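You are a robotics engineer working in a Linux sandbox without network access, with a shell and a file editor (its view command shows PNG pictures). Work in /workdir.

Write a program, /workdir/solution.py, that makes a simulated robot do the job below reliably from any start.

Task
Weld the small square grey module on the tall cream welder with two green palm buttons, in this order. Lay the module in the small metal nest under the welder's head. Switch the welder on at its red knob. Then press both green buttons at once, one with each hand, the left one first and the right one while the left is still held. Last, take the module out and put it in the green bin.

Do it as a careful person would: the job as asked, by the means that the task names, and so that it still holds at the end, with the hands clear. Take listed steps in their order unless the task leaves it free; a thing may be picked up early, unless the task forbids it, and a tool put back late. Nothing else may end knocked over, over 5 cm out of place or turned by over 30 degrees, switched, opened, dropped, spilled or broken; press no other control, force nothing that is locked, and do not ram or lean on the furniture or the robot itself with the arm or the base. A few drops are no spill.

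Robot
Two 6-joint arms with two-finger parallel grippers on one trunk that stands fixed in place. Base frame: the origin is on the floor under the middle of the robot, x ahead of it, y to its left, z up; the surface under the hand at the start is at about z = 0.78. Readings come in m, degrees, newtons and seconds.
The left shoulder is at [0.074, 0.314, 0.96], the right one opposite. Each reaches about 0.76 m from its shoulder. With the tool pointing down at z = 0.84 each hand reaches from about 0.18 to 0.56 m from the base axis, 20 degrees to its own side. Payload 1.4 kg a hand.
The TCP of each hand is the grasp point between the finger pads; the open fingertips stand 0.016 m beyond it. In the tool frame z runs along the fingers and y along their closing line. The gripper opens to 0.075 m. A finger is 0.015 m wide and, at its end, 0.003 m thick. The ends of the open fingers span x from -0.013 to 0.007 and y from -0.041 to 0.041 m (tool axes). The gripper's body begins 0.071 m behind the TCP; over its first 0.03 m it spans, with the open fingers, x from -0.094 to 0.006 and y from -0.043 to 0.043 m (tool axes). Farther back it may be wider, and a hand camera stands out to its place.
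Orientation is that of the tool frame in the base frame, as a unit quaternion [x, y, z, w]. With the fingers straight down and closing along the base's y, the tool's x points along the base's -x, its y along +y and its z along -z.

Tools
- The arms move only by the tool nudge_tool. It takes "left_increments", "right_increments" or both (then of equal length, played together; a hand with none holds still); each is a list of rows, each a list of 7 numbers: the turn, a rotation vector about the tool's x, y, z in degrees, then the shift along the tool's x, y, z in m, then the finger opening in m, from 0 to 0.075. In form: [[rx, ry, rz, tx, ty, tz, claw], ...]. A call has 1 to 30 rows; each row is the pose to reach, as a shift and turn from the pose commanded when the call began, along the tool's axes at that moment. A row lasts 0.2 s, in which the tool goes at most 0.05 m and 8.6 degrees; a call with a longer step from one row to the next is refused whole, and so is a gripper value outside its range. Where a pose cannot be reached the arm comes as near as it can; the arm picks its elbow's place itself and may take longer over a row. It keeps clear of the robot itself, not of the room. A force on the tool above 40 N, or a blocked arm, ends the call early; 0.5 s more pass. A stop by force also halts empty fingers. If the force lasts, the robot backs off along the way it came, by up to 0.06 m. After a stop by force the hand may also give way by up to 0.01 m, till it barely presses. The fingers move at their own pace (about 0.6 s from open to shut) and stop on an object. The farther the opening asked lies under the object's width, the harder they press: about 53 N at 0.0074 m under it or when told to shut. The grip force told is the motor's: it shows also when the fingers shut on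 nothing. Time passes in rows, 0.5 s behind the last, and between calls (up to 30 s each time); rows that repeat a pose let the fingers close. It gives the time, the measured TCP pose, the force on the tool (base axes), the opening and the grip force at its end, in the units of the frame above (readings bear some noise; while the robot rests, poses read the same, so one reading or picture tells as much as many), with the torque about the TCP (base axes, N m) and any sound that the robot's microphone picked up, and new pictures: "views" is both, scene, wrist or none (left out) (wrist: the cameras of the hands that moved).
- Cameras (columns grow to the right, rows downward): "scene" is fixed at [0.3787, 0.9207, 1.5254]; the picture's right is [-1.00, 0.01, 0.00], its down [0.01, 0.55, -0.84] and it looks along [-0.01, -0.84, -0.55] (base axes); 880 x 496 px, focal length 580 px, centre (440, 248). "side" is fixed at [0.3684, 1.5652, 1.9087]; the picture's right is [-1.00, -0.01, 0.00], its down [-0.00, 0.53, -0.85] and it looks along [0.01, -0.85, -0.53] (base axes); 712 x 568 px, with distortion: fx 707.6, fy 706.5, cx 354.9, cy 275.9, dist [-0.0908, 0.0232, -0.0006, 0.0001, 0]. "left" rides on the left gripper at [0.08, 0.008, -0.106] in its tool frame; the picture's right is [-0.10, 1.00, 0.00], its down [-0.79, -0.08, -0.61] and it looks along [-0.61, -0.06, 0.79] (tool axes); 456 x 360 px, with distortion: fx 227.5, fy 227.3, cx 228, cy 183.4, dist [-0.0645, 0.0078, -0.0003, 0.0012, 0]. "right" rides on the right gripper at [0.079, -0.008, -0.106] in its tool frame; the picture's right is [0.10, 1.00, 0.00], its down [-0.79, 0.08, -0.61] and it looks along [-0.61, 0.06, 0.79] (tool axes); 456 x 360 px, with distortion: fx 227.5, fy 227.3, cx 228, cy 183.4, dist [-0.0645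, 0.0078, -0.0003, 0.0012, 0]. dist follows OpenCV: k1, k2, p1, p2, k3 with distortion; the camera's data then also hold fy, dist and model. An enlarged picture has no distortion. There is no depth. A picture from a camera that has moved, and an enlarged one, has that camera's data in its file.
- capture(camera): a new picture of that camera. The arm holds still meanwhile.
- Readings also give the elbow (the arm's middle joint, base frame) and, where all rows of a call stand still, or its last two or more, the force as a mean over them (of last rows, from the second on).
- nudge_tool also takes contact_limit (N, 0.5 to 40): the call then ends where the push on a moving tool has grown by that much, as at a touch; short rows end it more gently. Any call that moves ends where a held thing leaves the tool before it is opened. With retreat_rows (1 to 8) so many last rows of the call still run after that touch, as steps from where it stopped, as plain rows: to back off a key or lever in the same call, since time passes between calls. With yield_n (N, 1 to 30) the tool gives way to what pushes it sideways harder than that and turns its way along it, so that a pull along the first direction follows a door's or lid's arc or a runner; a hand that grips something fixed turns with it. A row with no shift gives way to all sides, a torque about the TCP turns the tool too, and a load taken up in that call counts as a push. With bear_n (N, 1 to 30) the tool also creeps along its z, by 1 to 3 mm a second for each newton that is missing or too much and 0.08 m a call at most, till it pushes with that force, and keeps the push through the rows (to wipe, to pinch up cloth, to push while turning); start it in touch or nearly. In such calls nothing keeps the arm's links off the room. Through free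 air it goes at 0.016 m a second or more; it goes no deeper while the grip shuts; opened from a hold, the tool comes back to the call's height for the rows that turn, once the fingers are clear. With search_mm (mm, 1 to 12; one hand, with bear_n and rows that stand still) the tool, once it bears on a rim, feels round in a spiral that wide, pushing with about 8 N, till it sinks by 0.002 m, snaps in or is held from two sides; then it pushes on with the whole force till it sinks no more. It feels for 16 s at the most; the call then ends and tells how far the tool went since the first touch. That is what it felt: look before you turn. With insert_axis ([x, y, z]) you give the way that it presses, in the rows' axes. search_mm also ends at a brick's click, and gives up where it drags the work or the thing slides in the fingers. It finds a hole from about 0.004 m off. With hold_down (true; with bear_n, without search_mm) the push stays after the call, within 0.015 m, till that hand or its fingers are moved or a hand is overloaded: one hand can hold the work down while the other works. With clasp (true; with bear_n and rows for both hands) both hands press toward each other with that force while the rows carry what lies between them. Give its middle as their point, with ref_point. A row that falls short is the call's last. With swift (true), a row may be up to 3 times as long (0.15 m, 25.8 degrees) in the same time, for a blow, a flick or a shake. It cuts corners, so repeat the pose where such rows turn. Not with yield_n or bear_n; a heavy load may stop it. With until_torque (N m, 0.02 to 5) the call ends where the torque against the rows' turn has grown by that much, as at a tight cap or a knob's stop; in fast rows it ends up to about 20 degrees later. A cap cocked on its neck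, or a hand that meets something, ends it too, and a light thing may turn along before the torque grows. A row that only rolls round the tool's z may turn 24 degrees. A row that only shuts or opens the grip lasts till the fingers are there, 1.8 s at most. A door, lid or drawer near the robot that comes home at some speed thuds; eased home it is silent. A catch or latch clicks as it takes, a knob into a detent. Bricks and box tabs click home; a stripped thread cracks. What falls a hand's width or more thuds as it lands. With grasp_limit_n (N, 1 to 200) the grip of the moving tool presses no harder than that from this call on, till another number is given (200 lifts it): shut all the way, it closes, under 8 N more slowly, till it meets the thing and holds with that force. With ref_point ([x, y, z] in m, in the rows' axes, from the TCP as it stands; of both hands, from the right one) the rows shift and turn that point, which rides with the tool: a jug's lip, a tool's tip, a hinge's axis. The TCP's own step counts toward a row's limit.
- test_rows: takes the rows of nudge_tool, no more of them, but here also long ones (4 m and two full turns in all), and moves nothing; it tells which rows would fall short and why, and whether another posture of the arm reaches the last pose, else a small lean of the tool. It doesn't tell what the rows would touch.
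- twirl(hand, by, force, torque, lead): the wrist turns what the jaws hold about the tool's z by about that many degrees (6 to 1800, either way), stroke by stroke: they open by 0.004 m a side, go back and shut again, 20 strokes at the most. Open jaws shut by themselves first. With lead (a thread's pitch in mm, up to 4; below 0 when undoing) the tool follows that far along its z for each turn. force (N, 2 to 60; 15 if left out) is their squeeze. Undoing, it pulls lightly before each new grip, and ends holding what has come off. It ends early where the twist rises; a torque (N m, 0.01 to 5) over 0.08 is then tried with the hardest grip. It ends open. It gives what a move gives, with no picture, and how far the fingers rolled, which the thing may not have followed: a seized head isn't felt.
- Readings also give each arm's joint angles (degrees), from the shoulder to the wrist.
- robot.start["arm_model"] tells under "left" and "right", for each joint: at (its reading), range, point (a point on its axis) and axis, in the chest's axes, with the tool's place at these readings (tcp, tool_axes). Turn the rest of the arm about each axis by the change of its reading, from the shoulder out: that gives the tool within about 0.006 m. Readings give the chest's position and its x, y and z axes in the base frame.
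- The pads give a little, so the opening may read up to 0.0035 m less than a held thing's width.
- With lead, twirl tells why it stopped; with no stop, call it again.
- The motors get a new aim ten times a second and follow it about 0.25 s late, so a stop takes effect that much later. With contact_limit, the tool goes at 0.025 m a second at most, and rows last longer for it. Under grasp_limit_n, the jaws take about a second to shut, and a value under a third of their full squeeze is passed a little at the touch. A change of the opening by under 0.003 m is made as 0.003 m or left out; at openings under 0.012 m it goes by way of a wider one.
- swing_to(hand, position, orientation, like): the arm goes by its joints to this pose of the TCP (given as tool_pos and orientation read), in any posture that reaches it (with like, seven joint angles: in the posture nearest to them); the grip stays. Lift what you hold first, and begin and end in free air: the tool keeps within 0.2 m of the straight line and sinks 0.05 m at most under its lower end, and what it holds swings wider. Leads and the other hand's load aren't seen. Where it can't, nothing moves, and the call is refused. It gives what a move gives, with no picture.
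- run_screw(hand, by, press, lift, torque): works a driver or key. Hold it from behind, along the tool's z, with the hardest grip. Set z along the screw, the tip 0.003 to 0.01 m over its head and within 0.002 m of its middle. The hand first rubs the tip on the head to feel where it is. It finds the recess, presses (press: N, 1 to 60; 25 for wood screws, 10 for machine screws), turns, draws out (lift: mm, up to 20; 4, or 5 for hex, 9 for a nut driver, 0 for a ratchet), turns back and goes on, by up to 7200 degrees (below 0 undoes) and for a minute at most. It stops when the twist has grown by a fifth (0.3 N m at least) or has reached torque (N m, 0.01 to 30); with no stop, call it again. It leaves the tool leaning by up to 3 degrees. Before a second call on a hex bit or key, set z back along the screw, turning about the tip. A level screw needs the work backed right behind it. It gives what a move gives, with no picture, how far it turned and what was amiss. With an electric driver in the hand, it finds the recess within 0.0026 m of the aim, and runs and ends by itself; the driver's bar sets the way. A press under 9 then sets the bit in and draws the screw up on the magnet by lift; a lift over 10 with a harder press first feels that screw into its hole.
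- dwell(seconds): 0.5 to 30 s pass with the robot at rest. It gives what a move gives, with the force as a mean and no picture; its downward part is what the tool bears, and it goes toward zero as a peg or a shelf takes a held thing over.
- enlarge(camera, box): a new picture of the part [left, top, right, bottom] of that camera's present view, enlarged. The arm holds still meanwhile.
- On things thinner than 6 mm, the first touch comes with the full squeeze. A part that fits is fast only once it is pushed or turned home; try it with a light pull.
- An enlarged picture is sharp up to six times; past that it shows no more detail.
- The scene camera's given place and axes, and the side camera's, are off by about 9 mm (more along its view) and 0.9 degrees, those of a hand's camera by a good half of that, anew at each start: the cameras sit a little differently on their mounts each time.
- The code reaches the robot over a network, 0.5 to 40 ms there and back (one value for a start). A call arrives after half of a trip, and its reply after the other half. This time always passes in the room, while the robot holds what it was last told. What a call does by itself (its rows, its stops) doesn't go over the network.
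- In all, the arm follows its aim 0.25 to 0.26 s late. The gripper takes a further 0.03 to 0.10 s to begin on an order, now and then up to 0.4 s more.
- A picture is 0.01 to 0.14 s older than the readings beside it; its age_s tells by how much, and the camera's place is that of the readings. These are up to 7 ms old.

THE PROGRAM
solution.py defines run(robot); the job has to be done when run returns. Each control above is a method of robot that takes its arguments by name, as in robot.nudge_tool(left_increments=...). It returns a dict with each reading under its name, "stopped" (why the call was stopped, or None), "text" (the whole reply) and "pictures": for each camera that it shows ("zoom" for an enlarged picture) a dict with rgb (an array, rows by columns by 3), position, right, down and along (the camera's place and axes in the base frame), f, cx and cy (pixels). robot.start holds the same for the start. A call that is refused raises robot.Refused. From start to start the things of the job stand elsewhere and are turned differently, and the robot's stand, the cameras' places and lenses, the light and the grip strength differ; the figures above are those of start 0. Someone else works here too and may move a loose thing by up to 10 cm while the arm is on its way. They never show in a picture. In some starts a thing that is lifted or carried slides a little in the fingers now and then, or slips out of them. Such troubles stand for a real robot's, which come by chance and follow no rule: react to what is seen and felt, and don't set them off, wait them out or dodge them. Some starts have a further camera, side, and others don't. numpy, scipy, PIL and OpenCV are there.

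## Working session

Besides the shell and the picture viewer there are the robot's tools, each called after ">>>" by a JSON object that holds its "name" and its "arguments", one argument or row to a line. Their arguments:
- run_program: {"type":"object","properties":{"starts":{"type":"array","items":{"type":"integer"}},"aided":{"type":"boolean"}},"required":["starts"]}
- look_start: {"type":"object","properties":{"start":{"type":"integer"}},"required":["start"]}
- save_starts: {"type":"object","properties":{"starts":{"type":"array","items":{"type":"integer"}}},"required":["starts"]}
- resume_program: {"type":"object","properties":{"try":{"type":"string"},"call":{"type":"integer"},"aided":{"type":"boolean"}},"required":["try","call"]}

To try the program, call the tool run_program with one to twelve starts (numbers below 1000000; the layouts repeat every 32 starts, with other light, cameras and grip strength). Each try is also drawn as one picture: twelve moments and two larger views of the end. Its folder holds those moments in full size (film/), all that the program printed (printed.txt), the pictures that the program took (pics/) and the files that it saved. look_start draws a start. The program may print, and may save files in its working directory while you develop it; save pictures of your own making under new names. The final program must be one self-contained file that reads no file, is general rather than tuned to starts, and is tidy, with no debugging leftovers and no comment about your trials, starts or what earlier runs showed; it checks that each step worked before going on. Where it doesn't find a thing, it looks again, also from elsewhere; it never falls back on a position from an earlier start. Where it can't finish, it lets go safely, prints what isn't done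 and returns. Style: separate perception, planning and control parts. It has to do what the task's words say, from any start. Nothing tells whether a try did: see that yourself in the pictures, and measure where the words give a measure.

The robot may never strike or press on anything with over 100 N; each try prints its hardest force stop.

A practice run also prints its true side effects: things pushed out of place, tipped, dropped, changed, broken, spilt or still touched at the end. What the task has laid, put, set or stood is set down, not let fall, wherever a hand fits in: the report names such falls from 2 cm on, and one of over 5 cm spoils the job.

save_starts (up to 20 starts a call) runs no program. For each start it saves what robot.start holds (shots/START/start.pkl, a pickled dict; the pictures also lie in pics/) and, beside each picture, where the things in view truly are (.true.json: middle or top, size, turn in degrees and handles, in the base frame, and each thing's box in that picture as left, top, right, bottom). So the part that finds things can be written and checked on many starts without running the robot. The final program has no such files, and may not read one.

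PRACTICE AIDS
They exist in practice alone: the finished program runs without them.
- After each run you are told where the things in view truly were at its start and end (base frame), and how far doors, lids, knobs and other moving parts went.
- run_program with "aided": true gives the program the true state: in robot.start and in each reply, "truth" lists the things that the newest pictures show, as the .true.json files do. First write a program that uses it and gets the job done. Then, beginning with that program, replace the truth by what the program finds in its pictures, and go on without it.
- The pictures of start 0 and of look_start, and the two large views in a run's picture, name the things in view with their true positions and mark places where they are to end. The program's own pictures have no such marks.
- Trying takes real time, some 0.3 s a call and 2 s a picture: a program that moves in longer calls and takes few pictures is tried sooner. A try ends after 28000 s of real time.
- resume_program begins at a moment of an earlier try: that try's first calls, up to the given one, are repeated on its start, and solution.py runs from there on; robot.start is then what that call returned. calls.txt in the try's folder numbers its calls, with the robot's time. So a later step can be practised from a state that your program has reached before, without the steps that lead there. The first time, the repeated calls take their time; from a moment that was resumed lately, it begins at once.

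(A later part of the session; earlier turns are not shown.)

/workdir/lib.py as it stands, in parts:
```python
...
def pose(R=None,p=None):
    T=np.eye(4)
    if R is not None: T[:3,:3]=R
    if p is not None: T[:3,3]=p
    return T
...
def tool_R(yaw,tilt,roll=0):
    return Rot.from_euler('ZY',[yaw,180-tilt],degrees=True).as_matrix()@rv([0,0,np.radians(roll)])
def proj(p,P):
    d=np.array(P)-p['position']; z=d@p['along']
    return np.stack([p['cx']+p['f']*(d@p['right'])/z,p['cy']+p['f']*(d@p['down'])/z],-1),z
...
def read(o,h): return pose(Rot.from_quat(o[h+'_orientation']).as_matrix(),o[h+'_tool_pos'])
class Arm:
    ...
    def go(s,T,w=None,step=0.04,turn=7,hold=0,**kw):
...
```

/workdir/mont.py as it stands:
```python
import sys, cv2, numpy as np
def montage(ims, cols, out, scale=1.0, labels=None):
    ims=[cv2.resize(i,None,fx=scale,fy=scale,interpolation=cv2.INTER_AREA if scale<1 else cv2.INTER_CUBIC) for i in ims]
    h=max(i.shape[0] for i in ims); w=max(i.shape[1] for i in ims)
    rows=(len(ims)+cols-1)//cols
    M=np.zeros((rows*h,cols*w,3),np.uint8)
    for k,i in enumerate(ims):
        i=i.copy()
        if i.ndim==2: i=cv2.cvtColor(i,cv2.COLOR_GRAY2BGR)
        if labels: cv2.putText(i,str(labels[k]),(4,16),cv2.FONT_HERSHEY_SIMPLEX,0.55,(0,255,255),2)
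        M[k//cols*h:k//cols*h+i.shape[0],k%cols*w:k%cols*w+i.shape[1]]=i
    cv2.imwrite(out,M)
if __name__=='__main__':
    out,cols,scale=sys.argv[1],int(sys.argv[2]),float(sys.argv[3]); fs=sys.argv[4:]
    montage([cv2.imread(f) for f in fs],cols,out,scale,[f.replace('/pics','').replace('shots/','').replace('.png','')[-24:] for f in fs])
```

```bash
cd /workdir; ls runs/005_start1 runs/005_start1/pics | tr '\n' ' '; grep "^right t" runs/005_start1/printed.txt; cat > s1.py <<'E'
from lib import *
from mont import montage
log=pickle.load(open('runs/005_start1/log.pkl','rb'))
ims=[]
for k,(T,p,p2,p3,o) in enumerate(log[:3]):
    im=(255*(p['rgb'][...,::-1]/255.)**0.5).astype(np.uint8).copy()
    for a in np.arange(-0.14,0.11,0.02):
        for z in np.arange(-0.22,0.03,0.02):
            P=T[:3,:3]@([a,0,z] if k==0 else [0,a+0.02,z])+T[:3,3]; c,_=proj(p,P); cv2.circle(im,tuple(np.round(c).astype(int)),2 if abs(z)>1e-6 and abs(a+(0.02 if k else 0))>1e-6 else 3,(0,0,255) if abs(z)>1e-6 and abs(a+(0.02 if k else 0))>1e-6 else (0,255,0),-1)
    ims+=[im,(255*(p2['rgb'][...,::-1]/255.)**0.5).astype(np.uint8)]
montage(ims,2,'tmp/a.png')
E
python3 s1.py
```

```text
runs/005_start1: calls.txt film film.png log.pkl pics printed.txt solution.py  runs/005_start1/pics: 000_left.json 000_left.png 000_right.json 000_right.png 000_scene.json 000_scene.png 000_side.json 000_side.png 003_zoom.json 003_zoom.png 004_zoom.json 004_zoom.png 005_right.json 005_right.png 008_zoom.json 008_zoom.png 009_zoom.json 009_zoom.png 010_right.json 010_right.png 012_zoom.json 012_zoom.png 013_zoom.json 013_zoom.png 014_right.json 014_right.png 017_zoom.json 017_zoom.png 018_zoom.json 018_zoom.png 019_right.json 019_right.png right t 1.4 pos [ 0.3497 -0.3014  0.9957] err mm [-0.3 -1.4 -4.3] deg [-0.    0.92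 -0.  ] F [-1.0, -0.5, -3.6] q [-0.1, 14.3, 0.0, 85.0, 81.5, 90.4, -0.2] w 0.0751 0.1
right t 4.7 pos [ 0.3498 -0.2994  0.9999] err mm [-0.2  0.6 -0.1] deg [-0.35  0.25  0.53] F [2.4, 0.0, 2.2] q [22.3, -31.3, 0.0, 142.2, 19.0, 120.0, -43.4] w 0.0521 0.0
right t 8.6 pos [ 0.3515 -0.3003  1.0008] err mm [ 1.5 -0.3  0.8] deg [ 0.1   0.08 -0.42] F [1.5, 2.0, 1.2] q [4.2, -36.8, 0.0, 141.2, 20.4, 105.6, 33.6] w 0.0521 0.0
right t 10.5 pos [ 0.3511 -0.2998  1.0008] err mm [1.1 0.2 0.8] deg [-0.08 -0.   -0.19] F [2.1, 0.8, 1.9] q [4.3, -37.1, 0.0, 141.4, 20.3, 105.7, 33.8] w 0.0 39.0
right t 16.2 pos [ 0.3502 -0.2979  1.0012] err mm [0.2 2.1 1.2] deg [-0.12 -0.02 14.51] F [2.1, 2.5, 1.2] q [25.5, -37.9, 0.0, 154.6, 14.1, 122.7, -117.2] w 0.0751 0.0
```

View /workdir/tmp/a.png

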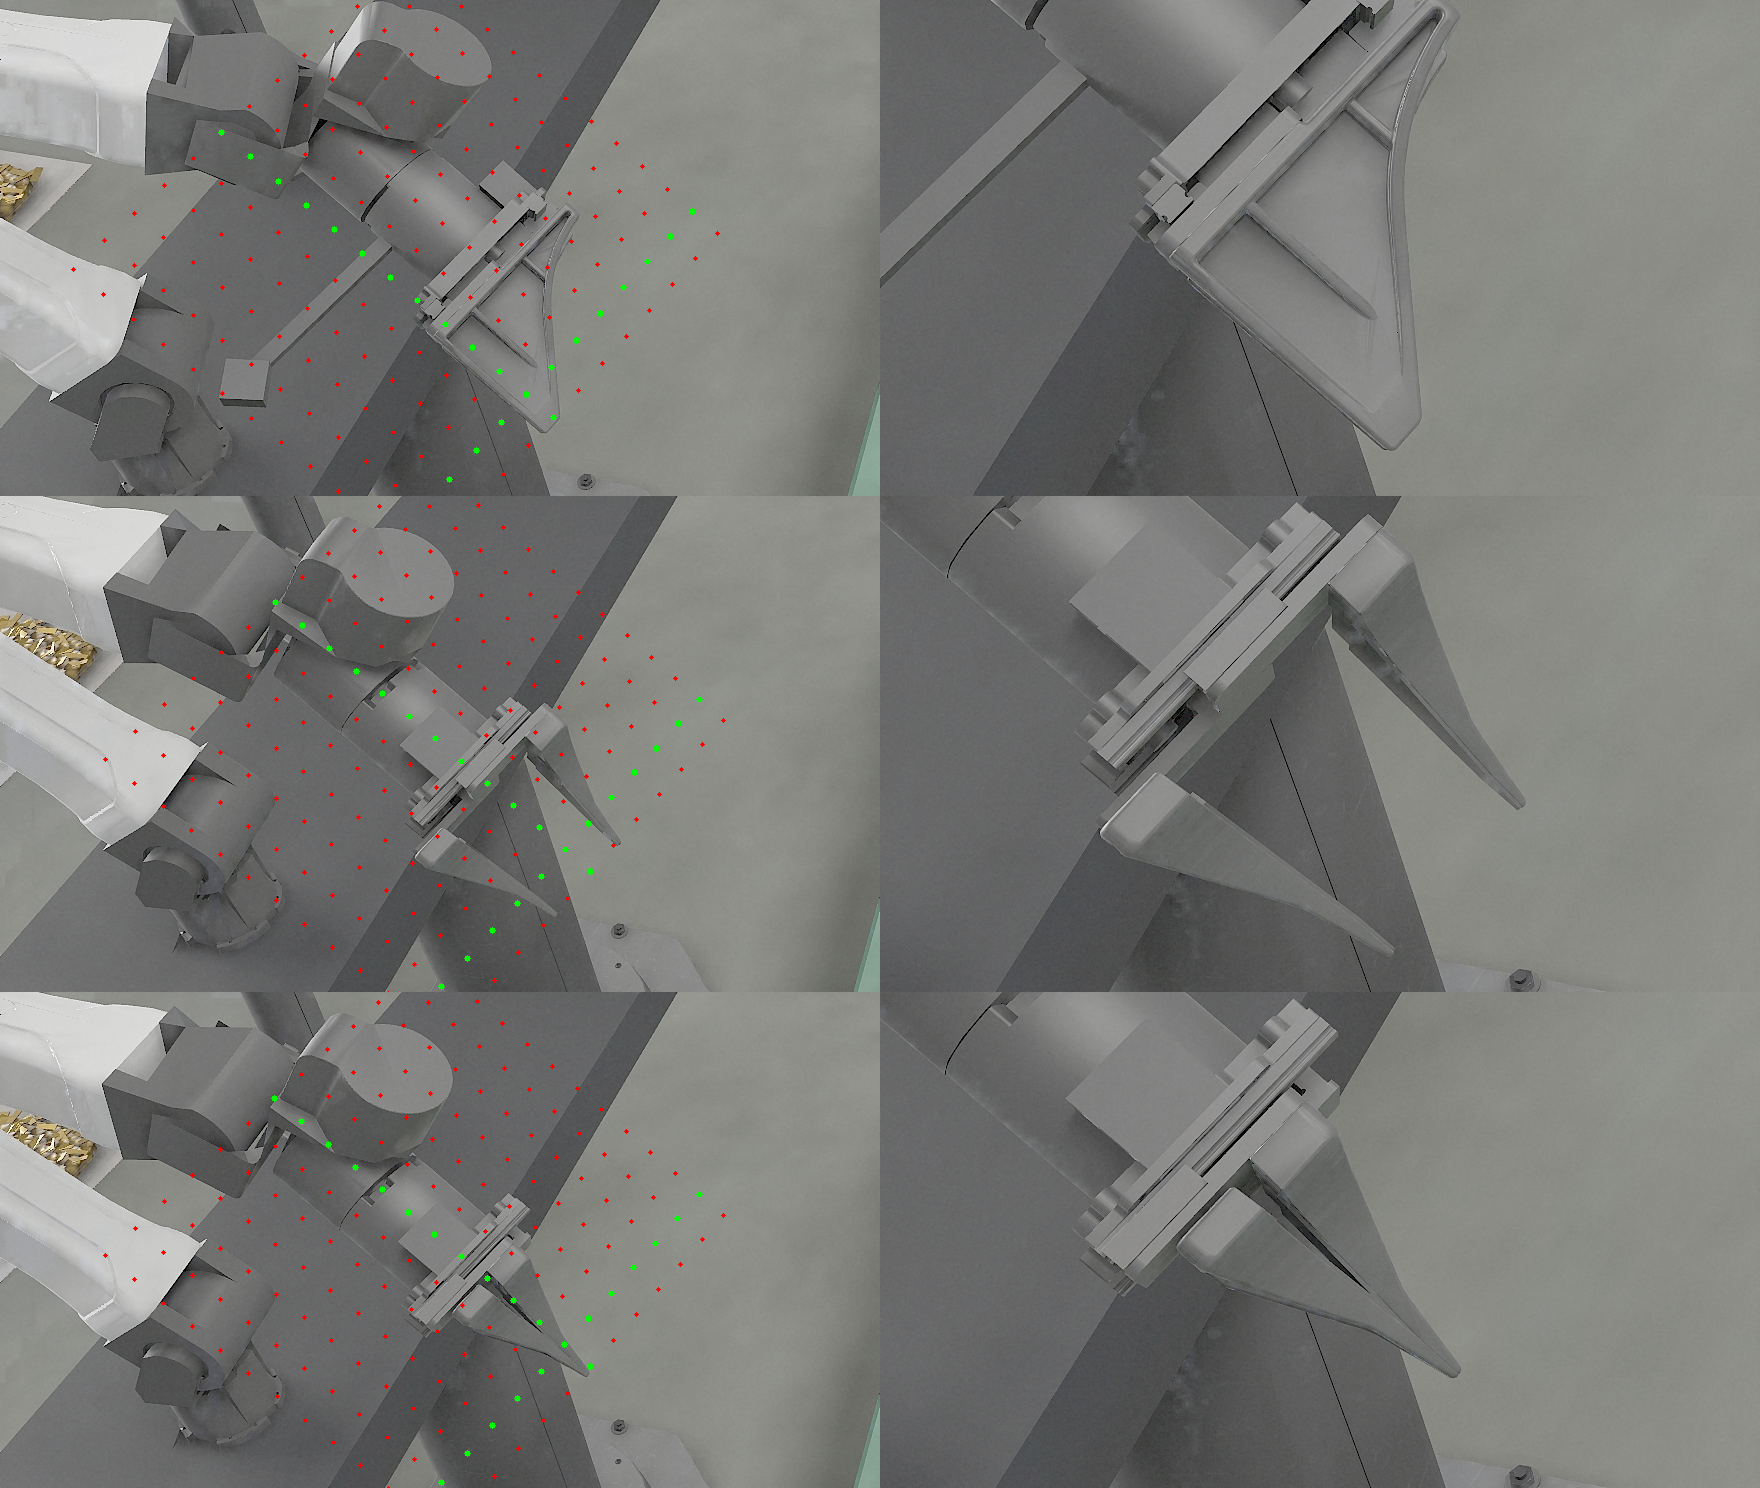

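```bash
cd /workdir; cat >> lib.py <<'E'
def wzoom(robot,A,P,r):
    p=robot.capture(camera=A.h)['pictures'][A.h]; c,z=proj(p,P); h=r*p['f']/z; H,W=p['rgb'].shape[:2]
    return p,robot.enlarge(camera=A.h,box=[max(0,int(c[0]-h*1.26)),max(0,int(c[1]-h)),min(W-1,int(c[0]+h*1.26)),min(H-1,int(c[1]+h))])['pictures']['zoom']
E
cat > exp.py <<'E'
def run(robot):
    T={t['name']:t for t in robot.start['truth']}
    N=np.array(T['ultrasonic welder nest']['top'])
    A=Arm(robot,'left'); log=[]
    A.go(pose(A.cmd[:3,:3],A.cmd[:3,3]+[-0.03,0,0.08]))
    for d,yaw,tilt,P,r in (((-0.2,0.06,0.2),-15,35,(0,0,0),0.13),((-0.14,0,0.12),0,45,(0,0,0),0.07),((-0.12,0,0.09),0,62,(0,0,0.01),0.07),((-0.08,0,0.05),0,62,(0,0,0.01),0.06),((-0.10,0.12,0.10),-40,50,(0,0,0.02),0.08),((-0.16,0,0.25),0,85,(-0.05,0,0.245),0.05),((-0.2,0,0.15),0,75,(-0.02,0,0.12),0.16)):
        A.go(pose(tool_R(yaw,tilt),N+d),hold=1)
        log.append((A.T,A.o,*wzoom(robot,A,N+P,r)))
    pickle.dump(log,open('log.pkl','wb'))
E
cat lib.py exp.py > solution.py
```

```text
(no output)
```

>>> {"name": "run_program", "arguments": {
  "starts": [3],
  "aided": true
}}

```text
start 3: the program ran to its end; ended at 12 s after 22 calls; force stops 0; side effects: none; picture: runs/006_start3/film.png
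truly, at the start (base frame, m): switch module middle [0.519, 0.21, 0.79], turned 82.0 degrees; ultrasonic welder nest top [0.64, 0.05, 0.825], turned -90.0 degrees; ultrasonic welder power switch middle [0.589, 0.05, 1.07], turned to -0.0 degrees (shut 0.0, open 90.0); ultrasonic welder left palm button middle [0.59, 0.165, 0.822], slid to -0.0 (shut 0.0, open 0.004); ultrasonic welder right palm button middle [0.59, -0.065, 0.822], slid to -0.0 (shut 0.0, open 0.004); parts bin middle [0.588, -0.254, 0.81], turned 127.0 degrees; insulating tape middle [0.54, 0.301, 0.789], turned 0.0 degrees; ultrasonic welder tool middle [0.64, 0.05, 0.91], slid to -0.0 (shut 0.0, open 0.012); ultrasonic welder ram middle [0.64, 0.05, 1.008], slid to -0.0 (shut 0.0, open 0.06); cross screwdriver middle [0.6, -0.68, 0.795], turned 15.0 degrees
truly, at the end (base frame, m): switch module middle [0.519, 0.21, 0.79], turned 82.0 degrees; ultrasonic welder nest top [0.64, 0.05, 0.825], turned -90.0 degrees; ultrasonic welder power switch middle [0.589, 0.05, 1.07], turned to -0.0 degrees (shut 0.0, open 90.0); ultrasonic welder left palm button middle [0.59, 0.165, 0.822], slid to -0.0 (shut 0.0, open 0.004); ultrasonic welder right palm button middle [0.59, -0.065, 0.822], slid to -0.0 (shut 0.0, open 0.004); parts bin middle [0.588, -0.254, 0.81], turned 127.0 degrees; ultrasonic welder ram middle [0.64, 0.05, 1.008], slid to -0.0 (shut 0.0, open 0.06); ultrasonic welder tool middle [0.64, 0.05, 0.91], slid to -0.0 (shut 0.0, open 0.012); insulating tape middle [0.54, 0.301, 0.789], turned 0.0 degrees; cross screwdriver middle [0.6, -0.68, 0.795], turned 15.0 degrees
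truly, parts that move: ultrasonic welder power switch turns from 0 (shut) to 90 (open) degrees: -0 at the start, -0 to -0 on the way, -0 at the end; ultrasonic welder left palm button slides from 0 (shut) to 4 (open) mm: -0 at the start, -0 to -0 on the way, -0 at the end; ultrasonic welder right palm button slides from 0 (shut) to 4 (open) mm: -0 at the start, -0 to -0 on the way, -0 at the end; ultrasonic welder tool slides from 0 (shut) to 12 (open) mm: -0 at the start, -0 to -0 on the way, -0 at the end; ultrasonic welder ram slides from 0 (shut) to 60 (open) mm: -0 at the start, -0 to -0 on the way, -0 at the end
left t 1.2 pos [0.3634 0.2988 0.966 ] err mm [-0.2 -0.4 -6.2] deg [ 0.    0.69 -0.  ] F [0.0, -0.4, -1.4] q [0.0, 17.8, 0.0, 87.3, 76.3, 89.6, -0.3] w 0.0749 0.0
left t 3.1 pos [0.437  0.1115 1.0227] err mm [-3.   1.5 -2.3] deg [0.36 0.7  0.16] F [-4.1, 1.9, -2.4] q [28.3, 11.7, 0.0, 85.7, 48.9, 97.2, 10.8] w 0.0749 0.0
left t 4.4 pos [0.4974 0.0534 0.9479] err mm [-2.6  3.4  2.9] deg [ 0.17  0.23 -0.19] F [0.1, 1.1, 0.6] q [35.0, 25.5, 0.0, 88.3, 26.9, 113.6, 26.5] w 0.0749 0.0
left t 5.7 pos [0.5213 0.0503 0.921 ] err mm [1.3 0.3 6. ] deg [ 0.55 -0.26 -0.87] F [1.1, -0.6, 2.4] q [36.5, 25.4, 0.0, 107.0, -9.2, 121.3, 19.8] w 0.0749 0.2
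left t 6.8 pos [0.5569 0.0522 0.8762] err mm [-3.1  2.2  1.2] deg [-0.31  0.51 -0.08] F [-3.9, 1.4, 0.8] q [33.8, 35.9, 0.0, 101.4, -14.0, 119.5, 17.8] w 0.0749 0.2
left t 8.8 pos [0.5386 0.1708 0.9171] err mm [-1.4  0.8 -7.9] deg [-0.09  0.75 -0.62] F [1.9, 0.1, -2.0] q [9.3, 22.8, 0.0, 102.4, 9.7, 67.3, -20.5] w 0.0749 0.0
left t 11.1 pos [0.4785 0.0518 1.0724] err mm [-1.5  1.8 -2.6] deg [0.32 0.51 0.01] F [-3.1, 2.8, -0.8] q [43.9, 5.3, 0.0, 117.2, -25.0, 133.3, 5.2] w 0.0749 0.1
left t 12.4 pos [0.443  0.0501 0.9809] err mm [3.  0.1 5.9] deg [ 0.25 -0.71 -0.62] F [0.5, 0.3, 2.8] q [47.0, 7.8, 0.0, 127.3, -24.7, 134.9, 15.4] w 0.0749 0.0
```

```bash
cd /workdir; cat > s2.py <<'E'
from lib import *
from mont import montage
log=pickle.load(open('runs/006_start3/log.pkl','rb'))
N=np.array([.64,.05,.825])
ims=[]
for k,(T,o,p,z) in enumerate(log):
    for q in (p,z):
        im=q['rgb'][...,::-1].copy()
        for P in ([0,0,0],[-.05,.115,.009],[-.05,-.115,.009],[-.064,0,.245],[0,0,.085],[-.121,.16,-.025]):
            d=N+P-q['position']; pc=np.array([d@q['right'],d@q['down'],d@q['along']])
            if pc[2]<0.02: continue
            c=cv2.projectPoints(pc[None],np.zeros(3),np.zeros(3),np.array([[q['f'],0,q['cx']],[0,q.get('fy',q['f']),q['cy']],[0,0,1]]),np.array(q.get('dist',[0.]*5)))[0].ravel()
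            if abs(c).max()<2000: cv2.circle(im,tuple(np.round(c).astype(int)),2,(255,0,255),-1)
        ims.append(im[::-1,::-1].copy())
    print(z['rgb'].shape,z['f'],z['cx'],z['cy'],z['along'],p['along'])
montage(ims,4,'tmp/a.png')
E
python3 s2.py
```

```text
(360, 456, 3) 524.5 226.1 353.5 [ 0.8991 -0.3089 -0.3101] [ 0.8991 -0.3089 -0.3101]
(360, 456, 3) 722.4 231.8 449.9 [ 0.9893 -0.0607 -0.1329] [ 0.9893 -0.0606 -0.1329]
(360, 456, 3) 571.0 231.4 451.2 [ 0.9838 -0.0563  0.1698] [ 0.9838 -0.0563  0.1698]
(360, 456, 3) 605.9 235.4 349.8 [ 0.9861 -0.0553  0.1572] [ 0.9861 -0.0553  0.1572]
(360, 456, 3) 642.0 281.2 326.2 [ 0.7309 -0.6803 -0.0538] [ 0.7309 -0.6804 -0.0538]
(360, 456, 3) 790.0 230.1 409.7 [ 0.8454 -0.064   0.5302] [ 0.8454 -0.064   0.5302]
(360, 456, 3) 296.2 228.2 266.8 [ 0.9173 -0.0548  0.3943] [ 0.9173 -0.0548  0.3943]
```

View /workdir/tmp/a.png

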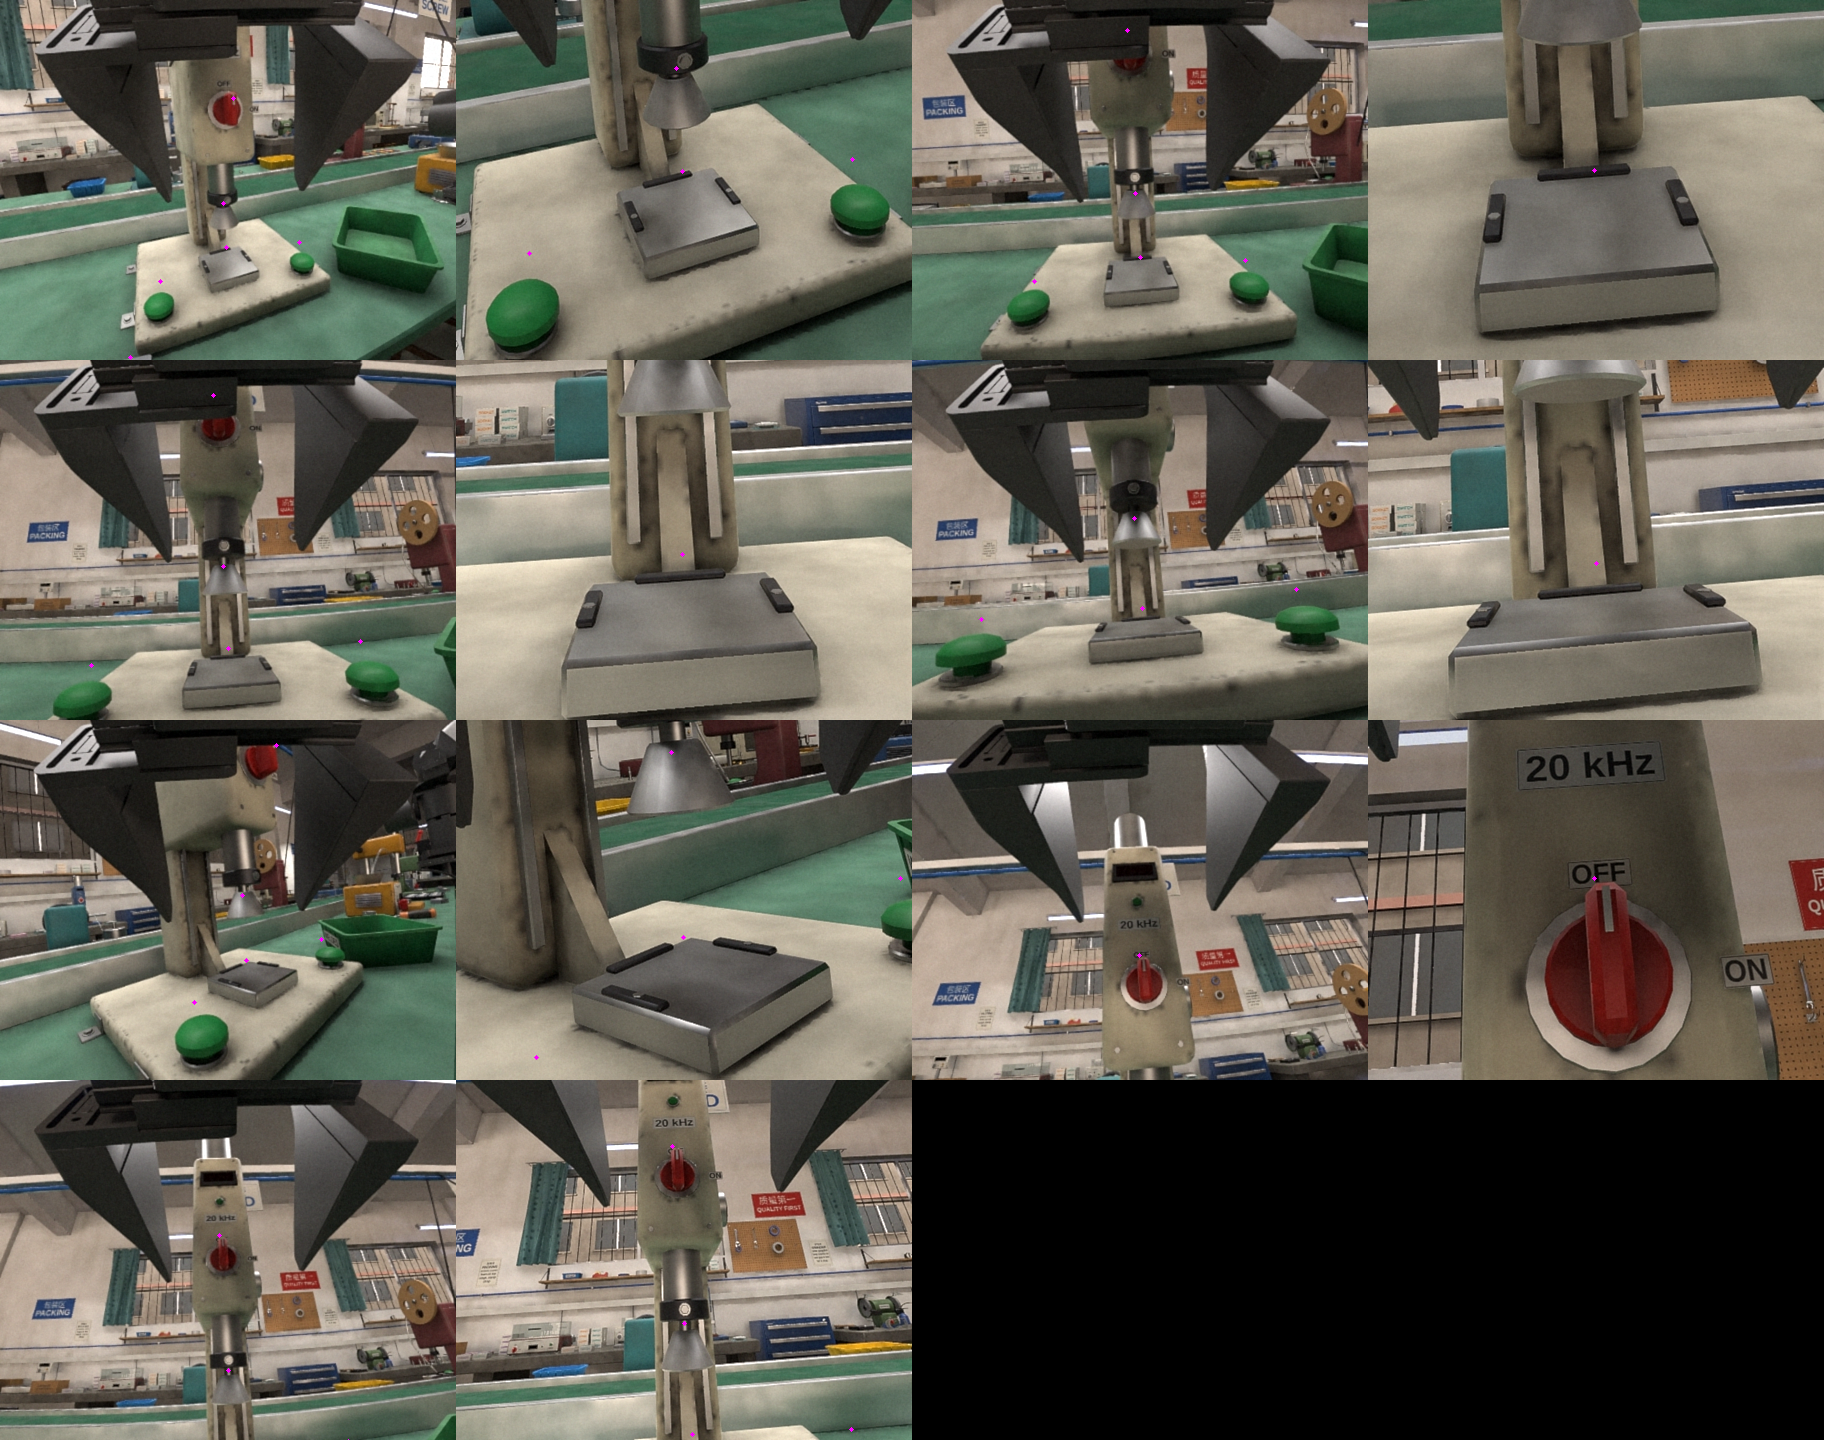

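```bash
cd /workdir; cat > s3.py <<'E'
from lib import *
from mont import montage
import json
def load(run,n):
    j=json.load(open(f'runs/{run}/pics/{n}.json')); j={k:np.array(v) if isinstance(v,list) else v for k,v in j.items()}
    j['rgb']=cv2.imread(f'runs/{run}/pics/{n}.png')[...,::-1]; return j
def bp(p,uv,ax,val):
    d=p['along']+(uv[0]-p['cx'])/p['f']*p['right']+(uv[1]-p['cy'])/p['f']*p['down']
    return p['position']+d*(val-p['position'][ax])/d[ax]
N=np.array([.69,.05,.825])
p=load('003_start9','001_zoom')
ref=bp(p,(715,128),2,.829)-[.64,-.065,.829]; print(ref, bp(p,(393,472),2,.829)-[.64,.165,.829])
for n,uv,z in (('lb',(356,256),0),('lf',(491,342),0),('rf',(599,221),0),('rail l back',(390,265),.003),('rail l front',(451,303),.003),('rail r front',(553,193),.003),('rail r back',(503,164),0.003),('rail b left',(387,220),.003),('base rf',(812,138),-.017),('base lb',(0,290),-.017),('col lf',(283,192),-.015),('col lb',(172,130),-.015),('bracket',(60,402),-.04)):
    print(n,(bp(p,uv,2,N[2]+z)-N-ref)*1e3)
p=load('003_start1','001_zoom')
ref=bp(p,(348,100),2,.829)-[.64,.165,.829]; print(ref, bp(p,(295,462),2,.829)-[.64,-.065,.829])
for n,uv,z in (('lf',(352,211),0),('lb',(528,236),0),('rb',(520,360),0),('rf',(335,334),0),('rail r front',(397,334),.003),('rail r back',(475,344),.003),('rail l front',(409,218),.003),('rail l back',(484,228),0.003),('rail b left',(518,260),.003),('rail b right',(515,321),.003),('base lf',(283,77),-.017),('edge',(95,25),-.045),('edge',(0,385),-.045),('gusset',(542,338),-.015),('col rf',(648,385),-.015),('col rb',(810,405),-.015)):
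    print(n,(bp(p,uv,2,N[2]+z)-N-ref)*1e3)
for n,uv in (('horn l',(400,168)),('horn r',(511,178)),('collar l top',(411,75)),('collar r top',(529,86)),('collar l bot',(411,100)),('ram l',(427,55)),('ram r',(524,65))):
    print(n,(bp(p,uv,1,N[1]+ref[1])-N-ref)*1e3)
print('head fb',(bp(p,(392,25),1,N[1]+ref[1]-.035)-N-ref)*1e3)
E
python3 s3.py
```

```text
[ 0.0014 -0.0216  0.    ] [ 0.0002 -0.0235  0.    ]
lb [38.2192 37.5952 -0.    ]
lf [-40.5074  36.5848   0.    ]
rf [-37.8498 -43.0602   0.    ]
rail l back [20.9564 33.4906  3.    ]
rail l front [-14.4151  32.7422   3.    ]
rail r front [-12.5017 -41.234    3.    ]
rail r back [ 16.6004 -40.3323   3.    ]
rail b left [38.5492 15.6122  3.    ]
base rf [ -80.8232 -150.5542  -17.    ]
base lb [165.5156 140.8905 -17.    ]
col lf [ 98.5609  24.1069 -15.    ]
col lb [166.1115  28.6517 -15.    ]
bracket [114.555  159.7994 -40.    ]
[-0.002  -0.0078  0.    ] [-0.0003 -0.0054  0.    ]
lf [-40.2854  43.3896  -0.    ]
lb [40.0761 45.1349  0.    ]
rb [ 40.2325 -31.76     0.    ]
rf [-39.7558 -34.5309   0.    ]
rail r front [-13.3242 -31.2609   3.    ]
rail r back [ 20.3238 -29.5554   3.    ]
rail l front [-14.2406  41.6063   3.    ]
rail l back [19.831  42.7668  3.    ]
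rail b left [36.0485 25.7328  3.    ]
rail b right [ 36.6253 -12.0583   3.    ]
base lf [-83.9489 148.5239 -17.    ]
edge [-188.9722  199.6205  -45.    ]
edge [-184.8678  -58.0889  -45.    ]
gusset [ 50.8567  -2.5817 -15.    ]
col rf [ 97.3377 -20.1269 -15.    ]
col rb [166.1073 -16.0982 -15.    ]
horn l [-23.3223   0.      72.3844]
horn r [22.9101  0.     76.4402]
collar l top [-25.3592   0.     125.3428]
collar r top [ 22.0763   0.     128.7326]
collar l bot [-23.6327   0.     111.7237]
ram l [-20.3755   0.     137.2952]
ram r [ 18.3683   0.     139.4549]
head fb [-36.6032 -35.     179.5213]
```

```bash
cd /workdir; mkdir -p src; cat > src/a_geom.py <<'E'
import itertools
from dataclasses import dataclass

import cv2
import numpy as np
from scipy.ndimage import map_coordinates
from scipy.spatial import ConvexHull
from scipy.spatial.transform import Rotation


# ---------------------------------------------------------------- geometry

def rot(vector):
    """Rotation matrix of a rotation vector in radians."""
    return cv2.Rodrigues(np.asarray(vector, float))[0]


def rotvec(matrix):
    return Rotation.from_matrix(matrix).as_rotvec()


def frame(position=(0, 0, 0), rotation=np.eye(3)):
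    pose = np.eye(4)
    pose[:3, :3], pose[:3, 3] = rotation, position
    return pose


def upright(position, yaw):
    """A frame with z up, turned by yaw degrees."""
    return frame(position, rot([0, 0, np.radians(yaw)]))


def tool_frame(position, yaw, tilt, roll=0.0):
    """A tool pose whose fingers lean by tilt degrees from straight down towards the heading yaw."""
    return frame(position, Rotation.from_euler("ZYZ", [yaw, 180 - tilt, roll], degrees=True).as_matrix())


def twist(six):
    """The pose made of a shift and a rotation vector."""
    return frame(six[:3], rot(six[3:]))


def untwist(pose):
    return np.r_[pose[:3, 3], rotvec(pose[:3, :3])]


def inverse(pose):
    return frame(-pose[:3, :3].T @ pose[:3, 3], pose[:3, :3].T)


def apply(pose, points):
    return np.asarray(points) @ pose[:3, :3].T + pose[:3, 3]


def shifted(pose, shift):
    return frame(pose[:3, 3] + shift, pose[:3, :3])


def yaw_of(pose):
    return np.degrees(np.arctan2(pose[1, 0], pose[0, 0]))


def wrap(angle, period=360.0):
    return (angle + period / 2) % period - period / 2


def box(xs, ys, zs):
    return np.array(list(itertools.product(xs, ys, zs)), float)


def lathe(centre, profile, axis=2, sides=24):
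    """Corners of a solid of revolution; profile lists (radius, height along the axis)."""
    angle = np.arange(sides) * 2 * np.pi / sides
    rings = [np.c_[r * np.cos(angle), r * np.sin(angle), np.full(sides, h)] for r, h in profile]
    return np.roll(np.vstack(rings), axis - 2, axis=1) + centre


def slab(half_x, half_y, radius, zs):
    """Corners of a box with rounded upright edges."""
    angle = np.radians([0, 30, 60, 90])
    arc = np.c_[half_x - radius + radius * np.cos(angle), half_y - radius + radius * np.sin(angle)]
    return np.array([[sx * x, sy * y, z] for sx in (1, -1) for sy in (1, -1) for x, y in arc for z in zs])
E
cat > src/c_fit.py <<'E'


# ---------------------------------------------------------------- perception: outlines in pictures

class View:
    """One picture and the model of its camera."""

    def __init__(self, picture):
        self.rgb = np.asarray(picture["rgb"])
        self.size = np.array(self.rgb.shape[1::-1])
        axes = np.array([picture["right"], picture["down"], picture["along"]], float).T
        self.pose = frame(picture["position"], Rotation.from_matrix(axes).as_matrix())
        self.focal = np.array([picture["f"], picture.get("fy", picture["f"])], float)
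        self.centre = np.array([picture["cx"], picture["cy"]], float) - 0.5
        self.dist = np.array(picture.get("dist", [0.0] * 5), float)
        self._maps = {}

    def project(self, points):
        """Pixels of points in the camera's frame; points far outside the view land outside the picture."""
        depth = np.maximum(points[..., 2], 1e-3)
        x, y = points[..., 0] / depth, points[..., 1] / depth
        k1, k2, p1, p2, k3 = self.dist
        r2 = np.minimum(x * x + y * y, 3.0)
        gain = 1 + r2 * (k1 + r2 * (k2 + r2 * k3))
        xc, yc = np.clip(x, -2, 2), np.clip(y, -2, 2)
        u = x * gain + 2 * p1 * xc * yc + p2 * (r2 + 2 * xc * xc)
        v = y * gain + p1 * (r2 + 2 * yc * yc) + 2 * p2 * xc * yc
        return np.stack([u, v], -1) * self.focal + self.centre

    def holds(self, pixels, margin=1.0):
        return np.all((pixels >= margin) & (pixels <= self.size - 1 - margin), axis=-1)

    def channel(self, weights, blur):
        """A weighted sum of the log colours, whose steps depend on neither brightness nor colour cast."""
        key = (weights, blur)
        if key not in self._maps:
            smooth = cv2.GaussianBlur(self.rgb.astype(np.float32), (0, 0), blur)
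            self._maps[key] = np.log(smooth + 14.0) @ np.float32(weights)
        return self._maps[key]

    def sample(self, weights, blur, pixels):
        return map_coordinates(self.channel(weights, blur), [pixels[..., 1], pixels[..., 0]], order=1, mode="nearest")


@dataclass
class Outline:
    """Points on a model's visible contours, with what to expect there in one view."""
    view: View
    points: np.ndarray
    normals: np.ndarray
    parts: list
    owner: np.ndarray

    def profiles(self, pixels, offsets, blur):
        """How strongly the picture steps, the way each part's edge should, along each normal."""
        along = pixels[:, None] + offsets[None, :, None] * self.normals[:, None]
        half = 0.7 * blur * self.normals[:, None]
        steps = np.zeros(along.shape[:2])
        for index, part in enumerate(self.parts):
            rows = self.owner == index
            if rows.any():
                inner = self.view.sample(part.colour, blur, (along - half)[rows])
                step = inner - self.view.sample(part.colour, blur, (along + half)[rows])
                steps[rows] = step if part.signed else np.abs(step)
        return steps


def hidden_by(eye, points, solids):
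    """Which points cannot be seen from eye; each solid is given by the planes that bound it."""
    rays = points - eye
    hidden = np.zeros(len(points), bool)
    end = 1 - 0.0015 / np.linalg.norm(rays, axis=1)
    for planes in solids:
        slope, gap = rays @ planes[:, :3].T, -(planes[:, :3] @ eye + planes[:, 3])
        cut = gap / np.where(np.abs(slope) < 1e-12, 1e-12, slope)
        enter = np.where(slope < 0, cut, 0).max(axis=1)
        hidden |= enter < np.minimum(np.where(slope >= 0, cut, np.inf).min(axis=1), end)
    return hidden


def outline_of(parts, view, pose, blockers=(), spacing=3.0):
    """The contours of parts at pose (model to camera). blockers are solids in the camera's frame."""
    eye = inverse(pose)[:3, 3]
    points, normals, owner = [np.zeros((0, 3))], [np.zeros((0, 2))], [np.zeros(0, int)]
    for index, part in enumerate(parts):
        corners = apply(pose, part.corners)
        if part.colour is None or corners[:, 2].min() < 0.01:
            continue
        ring = ConvexHull(corners[:, :2] / corners[:, 2:], qhull_options="QJ").vertices
        ring = np.r_[ring, ring[0]]
        length = np.r_[0, np.cumsum(np.linalg.norm(np.diff(view.project(corners[ring]), axis=0), axis=1))]
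        count = int(np.clip(length[-1] / spacing, 8, part.most))
        marks = np.interp((np.arange(count) + 0.5) * length[-1] / count, length, np.arange(len(ring)))
        edge = np.minimum(marks.astype(int), len(ring) - 2)
        start, way = part.corners[ring[edge]], np.diff(part.corners[ring], axis=0)[edge]
        spots = start + (marks - edge)[:, None] * way
        pixels = view.project(apply(pose, spots))
        tangent = view.project(apply(pose, spots + 0.01 * way)) - pixels
        tangent /= np.linalg.norm(tangent, axis=1, keepdims=True) + 1e-12
        others = [other.planes for other in parts if other is not part and other.planes is not None]
        keep = view.holds(pixels) & ~hidden_by(eye, spots, others)
        keep &= ~hidden_by(np.zeros(3), apply(pose, spots), blockers)
        if part.only is not None:
            keep &= part.only(spots)
        points.append(spots[keep])
        normals.append((tangent[:, ::-1] * [1, -1])[keep])
        owner.append(np.full(keep.sum(), index))
    return Outline(view, np.vstack(points), np.vstack(normals), parts, np.concatenate(owner))


def nearest_edges(outline, pose, reach, blur):
    """For each outline point the pixel of the best edge within reach, and a weight from 0 to 1."""
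    pixels = outline.view.project(apply(pose, outline.points))
    pitch = max(0.25, reach / 12)
    offsets = np.arange(-reach, reach + pitch / 2, pitch)
    steps = outline.profiles(pixels, offsets, blur)
    peak = np.zeros_like(steps)
    peak[:, 1:-1] = steps[:, 1:-1] * ((steps[:, 1:-1] >= steps[:, :-2]) & (steps[:, 1:-1] >= steps[:, 2:]))
    best = np.clip(np.argmax(peak * np.exp(-0.7 * (offsets / reach) ** 2), axis=1), 1, len(offsets) - 2)
    rows = np.arange(len(best))
    before, here, after = (steps[rows, best + k] for k in (-1, 0, 1))
    fine = np.clip(0.5 * (before - after) / np.minimum(before - 2 * here + after, -1e-9), -0.5, 0.5)
    weight = np.clip((peak[rows, best] - FAINT_EDGE) / (CLEAR_EDGE - FAINT_EDGE), 0, 1)
    return pixels + (offsets[best] + fine * pitch)[:, None] * outline.normals, weight


def slide_onto(parts, view, pose, blockers, angle):
    """Turn the camera by up to angle degrees, roll it and change its distance till the outline matches best."""
    outline = outline_of(parts, view, pose, blockers, spacing=5.0)
    if len(outline.points) < 10:
        return pose
    seen = apply(pose, outline.points)
    middle = seen.mean(axis=0)
    ahead = middle / np.linalg.norm(middle)
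    across = np.cross([0, 1, 0], ahead)
    across /= np.linalg.norm(across)
    blur = float(np.round(max(1.5, view.focal[0] * np.radians(angle) / 20), 1))
    pitch = blur / view.focal[0]
    grid = np.arange(-np.radians(angle), np.radians(angle) + pitch / 2, pitch)
    turns = np.array([a * across + b * np.cross(ahead, across) for a in grid for b in grid])
    matrices = Rotation.from_rotvec(turns).as_matrix()
    prior = 1 - 0.15 * np.sum(turns ** 2, axis=1) / np.radians(angle) ** 2
    slopes = {}
    for part in parts:
        if part.colour is not None and part.colour not in slopes:
            slopes[part.colour] = np.stack(np.gradient(view.channel(part.colour, blur))[::-1], -1) * -1.4 * blur
    best = (-np.inf, pose)
    for scale, roll in itertools.product((1.0, 0.93, 1.07), (0.0, -angle / 2.5, angle / 2.5)):
        change = frame((scale - 1) * middle, rot(ahead * np.radians(roll)))
        pixels = np.rint(view.project(apply(change, seen) @ matrices.transpose(0, 2, 1))).astype(int)
        inside = view.holds(pixels)
        pixels[~inside] = 0
        score = np.zeros(len(turns))
        for index, part in enumerate(parts):
            rows = outline.owner == index
            if rows.any():
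                step = np.sum(slopes[part.colour][pixels[:, rows, 1], pixels[:, rows, 0]] * outline.normals[rows], -1)
                step = np.clip(step, -0.05, 0.25) if part.signed else 0.5 * np.minimum(np.abs(step), 0.25)
                score += np.sum(step * inside[:, rows], axis=1)
        winner = np.argmax(score * prior)
        if (score * prior)[winner] > best[0]:
            best = ((score * prior)[winner], frame(rotation=matrices[winner]) @ change @ pose)
    return best[1]


@dataclass
class Fit:
    pose: np.ndarray
    support: float
    count: int


def fit_outline(parts, views, pose, prior, blockers=(), reaches=(6, 4, 2.5, 1.5, 1.5)):
    """Move pose (model to camera) till the outline lies on the edges in views, all taken from one place.

    prior(pose) gives the deviations from what is known beforehand, in standard deviations.
    reaches are the search distances of the rounds, in quarters of a degree.
    """
    support, count = 0.0, 0
    for reach in reaches:
        matches = []
        for view in views:
            outline = outline_of(parts, view, pose, blockers)
            span = max(1.5, reach * view.focal[0] * np.radians(0.25))
            blur = 0.8 if span < 3 else 1.2 if span < 10 else 2.0
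            matches.append((outline, *nearest_edges(outline, pose, span, blur), span))
        weight = np.concatenate([match[2] for match in matches])
        spans = np.concatenate([np.full(len(match[2]), match[3]) for match in matches])
        if weight.sum() < 8:
            return Fit(pose, 0.0, 0)

        def misses(trial):
            gaps = [np.sum((outline.view.project(apply(trial, outline.points)) - edges) * outline.normals, axis=1)
                    for outline, edges, _, _ in matches]
            return np.r_[np.concatenate(gaps) / EDGE_NOISE, prior(trial)]

        for _ in range(4):
            miss = misses(pose)
            slope = np.array([misses(pose @ twist(1e-5 * unit)) - miss for unit in np.eye(6)]).T / 1e-5
            gaps = miss[:len(weight)] * EDGE_NOISE
            trust = np.r_[weight / (1 + (3 * gaps / spans) ** 2), np.ones(len(miss) - len(weight))]
            pose = pose @ twist(-np.linalg.solve(slope.T @ (slope * trust[:, None]), slope.T @ (trust * miss)))
        count = len(weight)
        support = np.mean((weight > 0.15) & (np.abs(gaps) < np.maximum(0.9, 0.4 * spans)))
    return Fit(pose, float(support), count)
E
cat > src/b_model0.py <<'E'

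FAINT_EDGE, CLEAR_EDGE, EDGE_NOISE = 0.02, 0.12, 2.0
GREEN = (-0.5, 1.0, -0.5)
RED = (1.0, -0.6, -0.4)
DARK = (-0.3, -0.4, -0.3)
BRIGHT = (0.3, 0.4, 0.3)
GREY = (1.6, -2.0, 0.4)


class Part:
    """A convex piece of a thing, and how its edge shows: the colour mix that is higher inside it."""

    def __init__(self, corners, colour=None, signed=True, only=None, most=90):
        self.corners, self.colour, self.signed, self.only, self.most = corners, colour, signed, only, most
        solid = np.linalg.matrix_rank(corners - corners[0], tol=1e-6) == 3
        self.planes = np.unique(ConvexHull(corners).equations.round(9), axis=0) if solid else None
E
cat > dev.py <<'E'
import json, pickle, glob, os, sys
for _f in ('a_geom','b_model0','c_fit'): exec(open(f'/workdir/src/{_f}.py').read())
from mont import montage
np.set_printoptions(precision=4, suppress=True, linewidth=200)
def load(run,n):
    j=json.load(open(f'runs/{run}/pics/{n}.json')); j={k:np.array(v) if isinstance(v,list) else v for k,v in j.items()}
    j['rgb']=cv2.imread(f'runs/{run}/pics/{n}.png')[...,::-1]; return j
def draw(parts,view,pose,blockers=(),s=1,flip=False,gamma=1.0,im=None):
    if im is None:
        im=cv2.resize((255*(view.rgb[...,::-1]/255.)**gamma).astype(np.uint8),None,fx=s,fy=s,interpolation=cv2.INTER_CUBIC)
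    o=outline_of(parts,view,pose,blockers)
    for p in view.project(apply(pose,o.points)):
        cv2.circle(im,tuple(np.round(((p+0.5)*s-0.5)*16).astype(int)),12,(255,0,255),-1,cv2.LINE_AA,4)
    return im[::-1,::-1].copy() if flip else im
E
cat > geo.py <<'E'
from dev import *
G0=dict(px=.040,pxb=.040,py=.040,ch=.0015,pz=-.015,ry0=.034,ry1=.040,rx0=-.014,rx1=.020,rh=.003,bx0=.034,bx1=.040,by=.019,
 br=.018,bz0=0.0,bz1=.003,br2=.0135,bz2=.0068,br3=.007,bz3=.0086,cr=.0235,cz0=.100,cz1=.113,hr=.023,hz=.07,hr1=.012,hz1=.095,kr=.0175,kx0=-.046,kx1=-.041,kbx=-.064,kby=.005,kbz=.019,rr=.022,rrx=-.040,headx=-.038,heady=.035,headz=.17)
def welder(g):
    g=type('g',(),g); P=[]
    for s in (1,-1):
        P.append(Part(lathe((-.05,s*.115,0),[(g.br,g.bz0),(g.br,g.bz1),(g.br2,g.bz2),(g.br3,g.bz3),(.001,.009)]),GREEN))
        P.append(Part(box((g.rx0,g.rx1),(s*g.ry0,s*g.ry1),(0,g.rh)),DARK))
    P.append(Part(box((g.bx0,g.bx1),(-g.by,g.by),(0,g.rh)),DARK))
    P.append(Part(np.vstack([box((-g.px,g.pxb),(-g.py,g.py),(g.pz,-g.ch)),box((-g.px+g.ch,g.pxb-g.ch),(-g.py+g.ch,g.py-g.ch),(0,))]),BRIGHT,signed=False,most=150))
    P.append(Part(lathe((0,0,0),[(g.cr,g.cz0),(g.cr,g.cz1)]),DARK))
    P.append(Part(lathe((0,0,0),[(g.hr,g.hz),(g.hr1,g.hz1)]),BRIGHT,signed=False))
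    P.append(Part(lathe((0,0,0),[(.019,g.cz1),(.019,.18)])))
    P.append(Part(lathe((0,0,.245),[(g.kr,g.kx0),(g.kr,g.kx1)],axis=0),RED))
    P.append(Part(box((g.kbx,g.kx0),(-g.kby,g.kby),(.245-g.kbz,.245+g.kbz))))
    P.append(Part(box((g.headx,.17),(-g.heady,g.heady),(g.headz,.45))))
    return P
if __name__=='__main__':
    log=pickle.load(open('runs/006_start3/log.pkl','rb'))
    W=frame([.64,.05,.825]); parts=welder(G0); ims=[]; sets=[]
    for T,o,p,z in log:
        v,vz=View(p),View(z); p0=inverse(v.pose)@W
        prior=lambda P: untwist(P@inverse(p0))/[.02,.02,.02,.1,.1,.1]
        P=slide_onto(parts,v,p0,(),8)
        f=fit_outline(parts,[v],P,prior); f=fit_outline(parts,[v,vz],f.pose,prior,reaches=(3,2,1.5))
        print(f.support,f.count); sets.append(([v,vz],f.pose,p0))
        ims+=[draw(parts,v,f.pose,flip=True),draw(parts,vz,f.pose,flip=True)]
    montage(ims,4,'tmp/a.png')
E
time python3 geo.py
```

```text
0.5658119658119658 585
0.5929824561403508 570
0.5166931637519873 629
0.38699186991869916 615
0.4921090387374462 697
0.8137254901960784 102
0.42063492063492064 252
real	0m2.861s
user	0m2.706s
sys	0m0.326s
```

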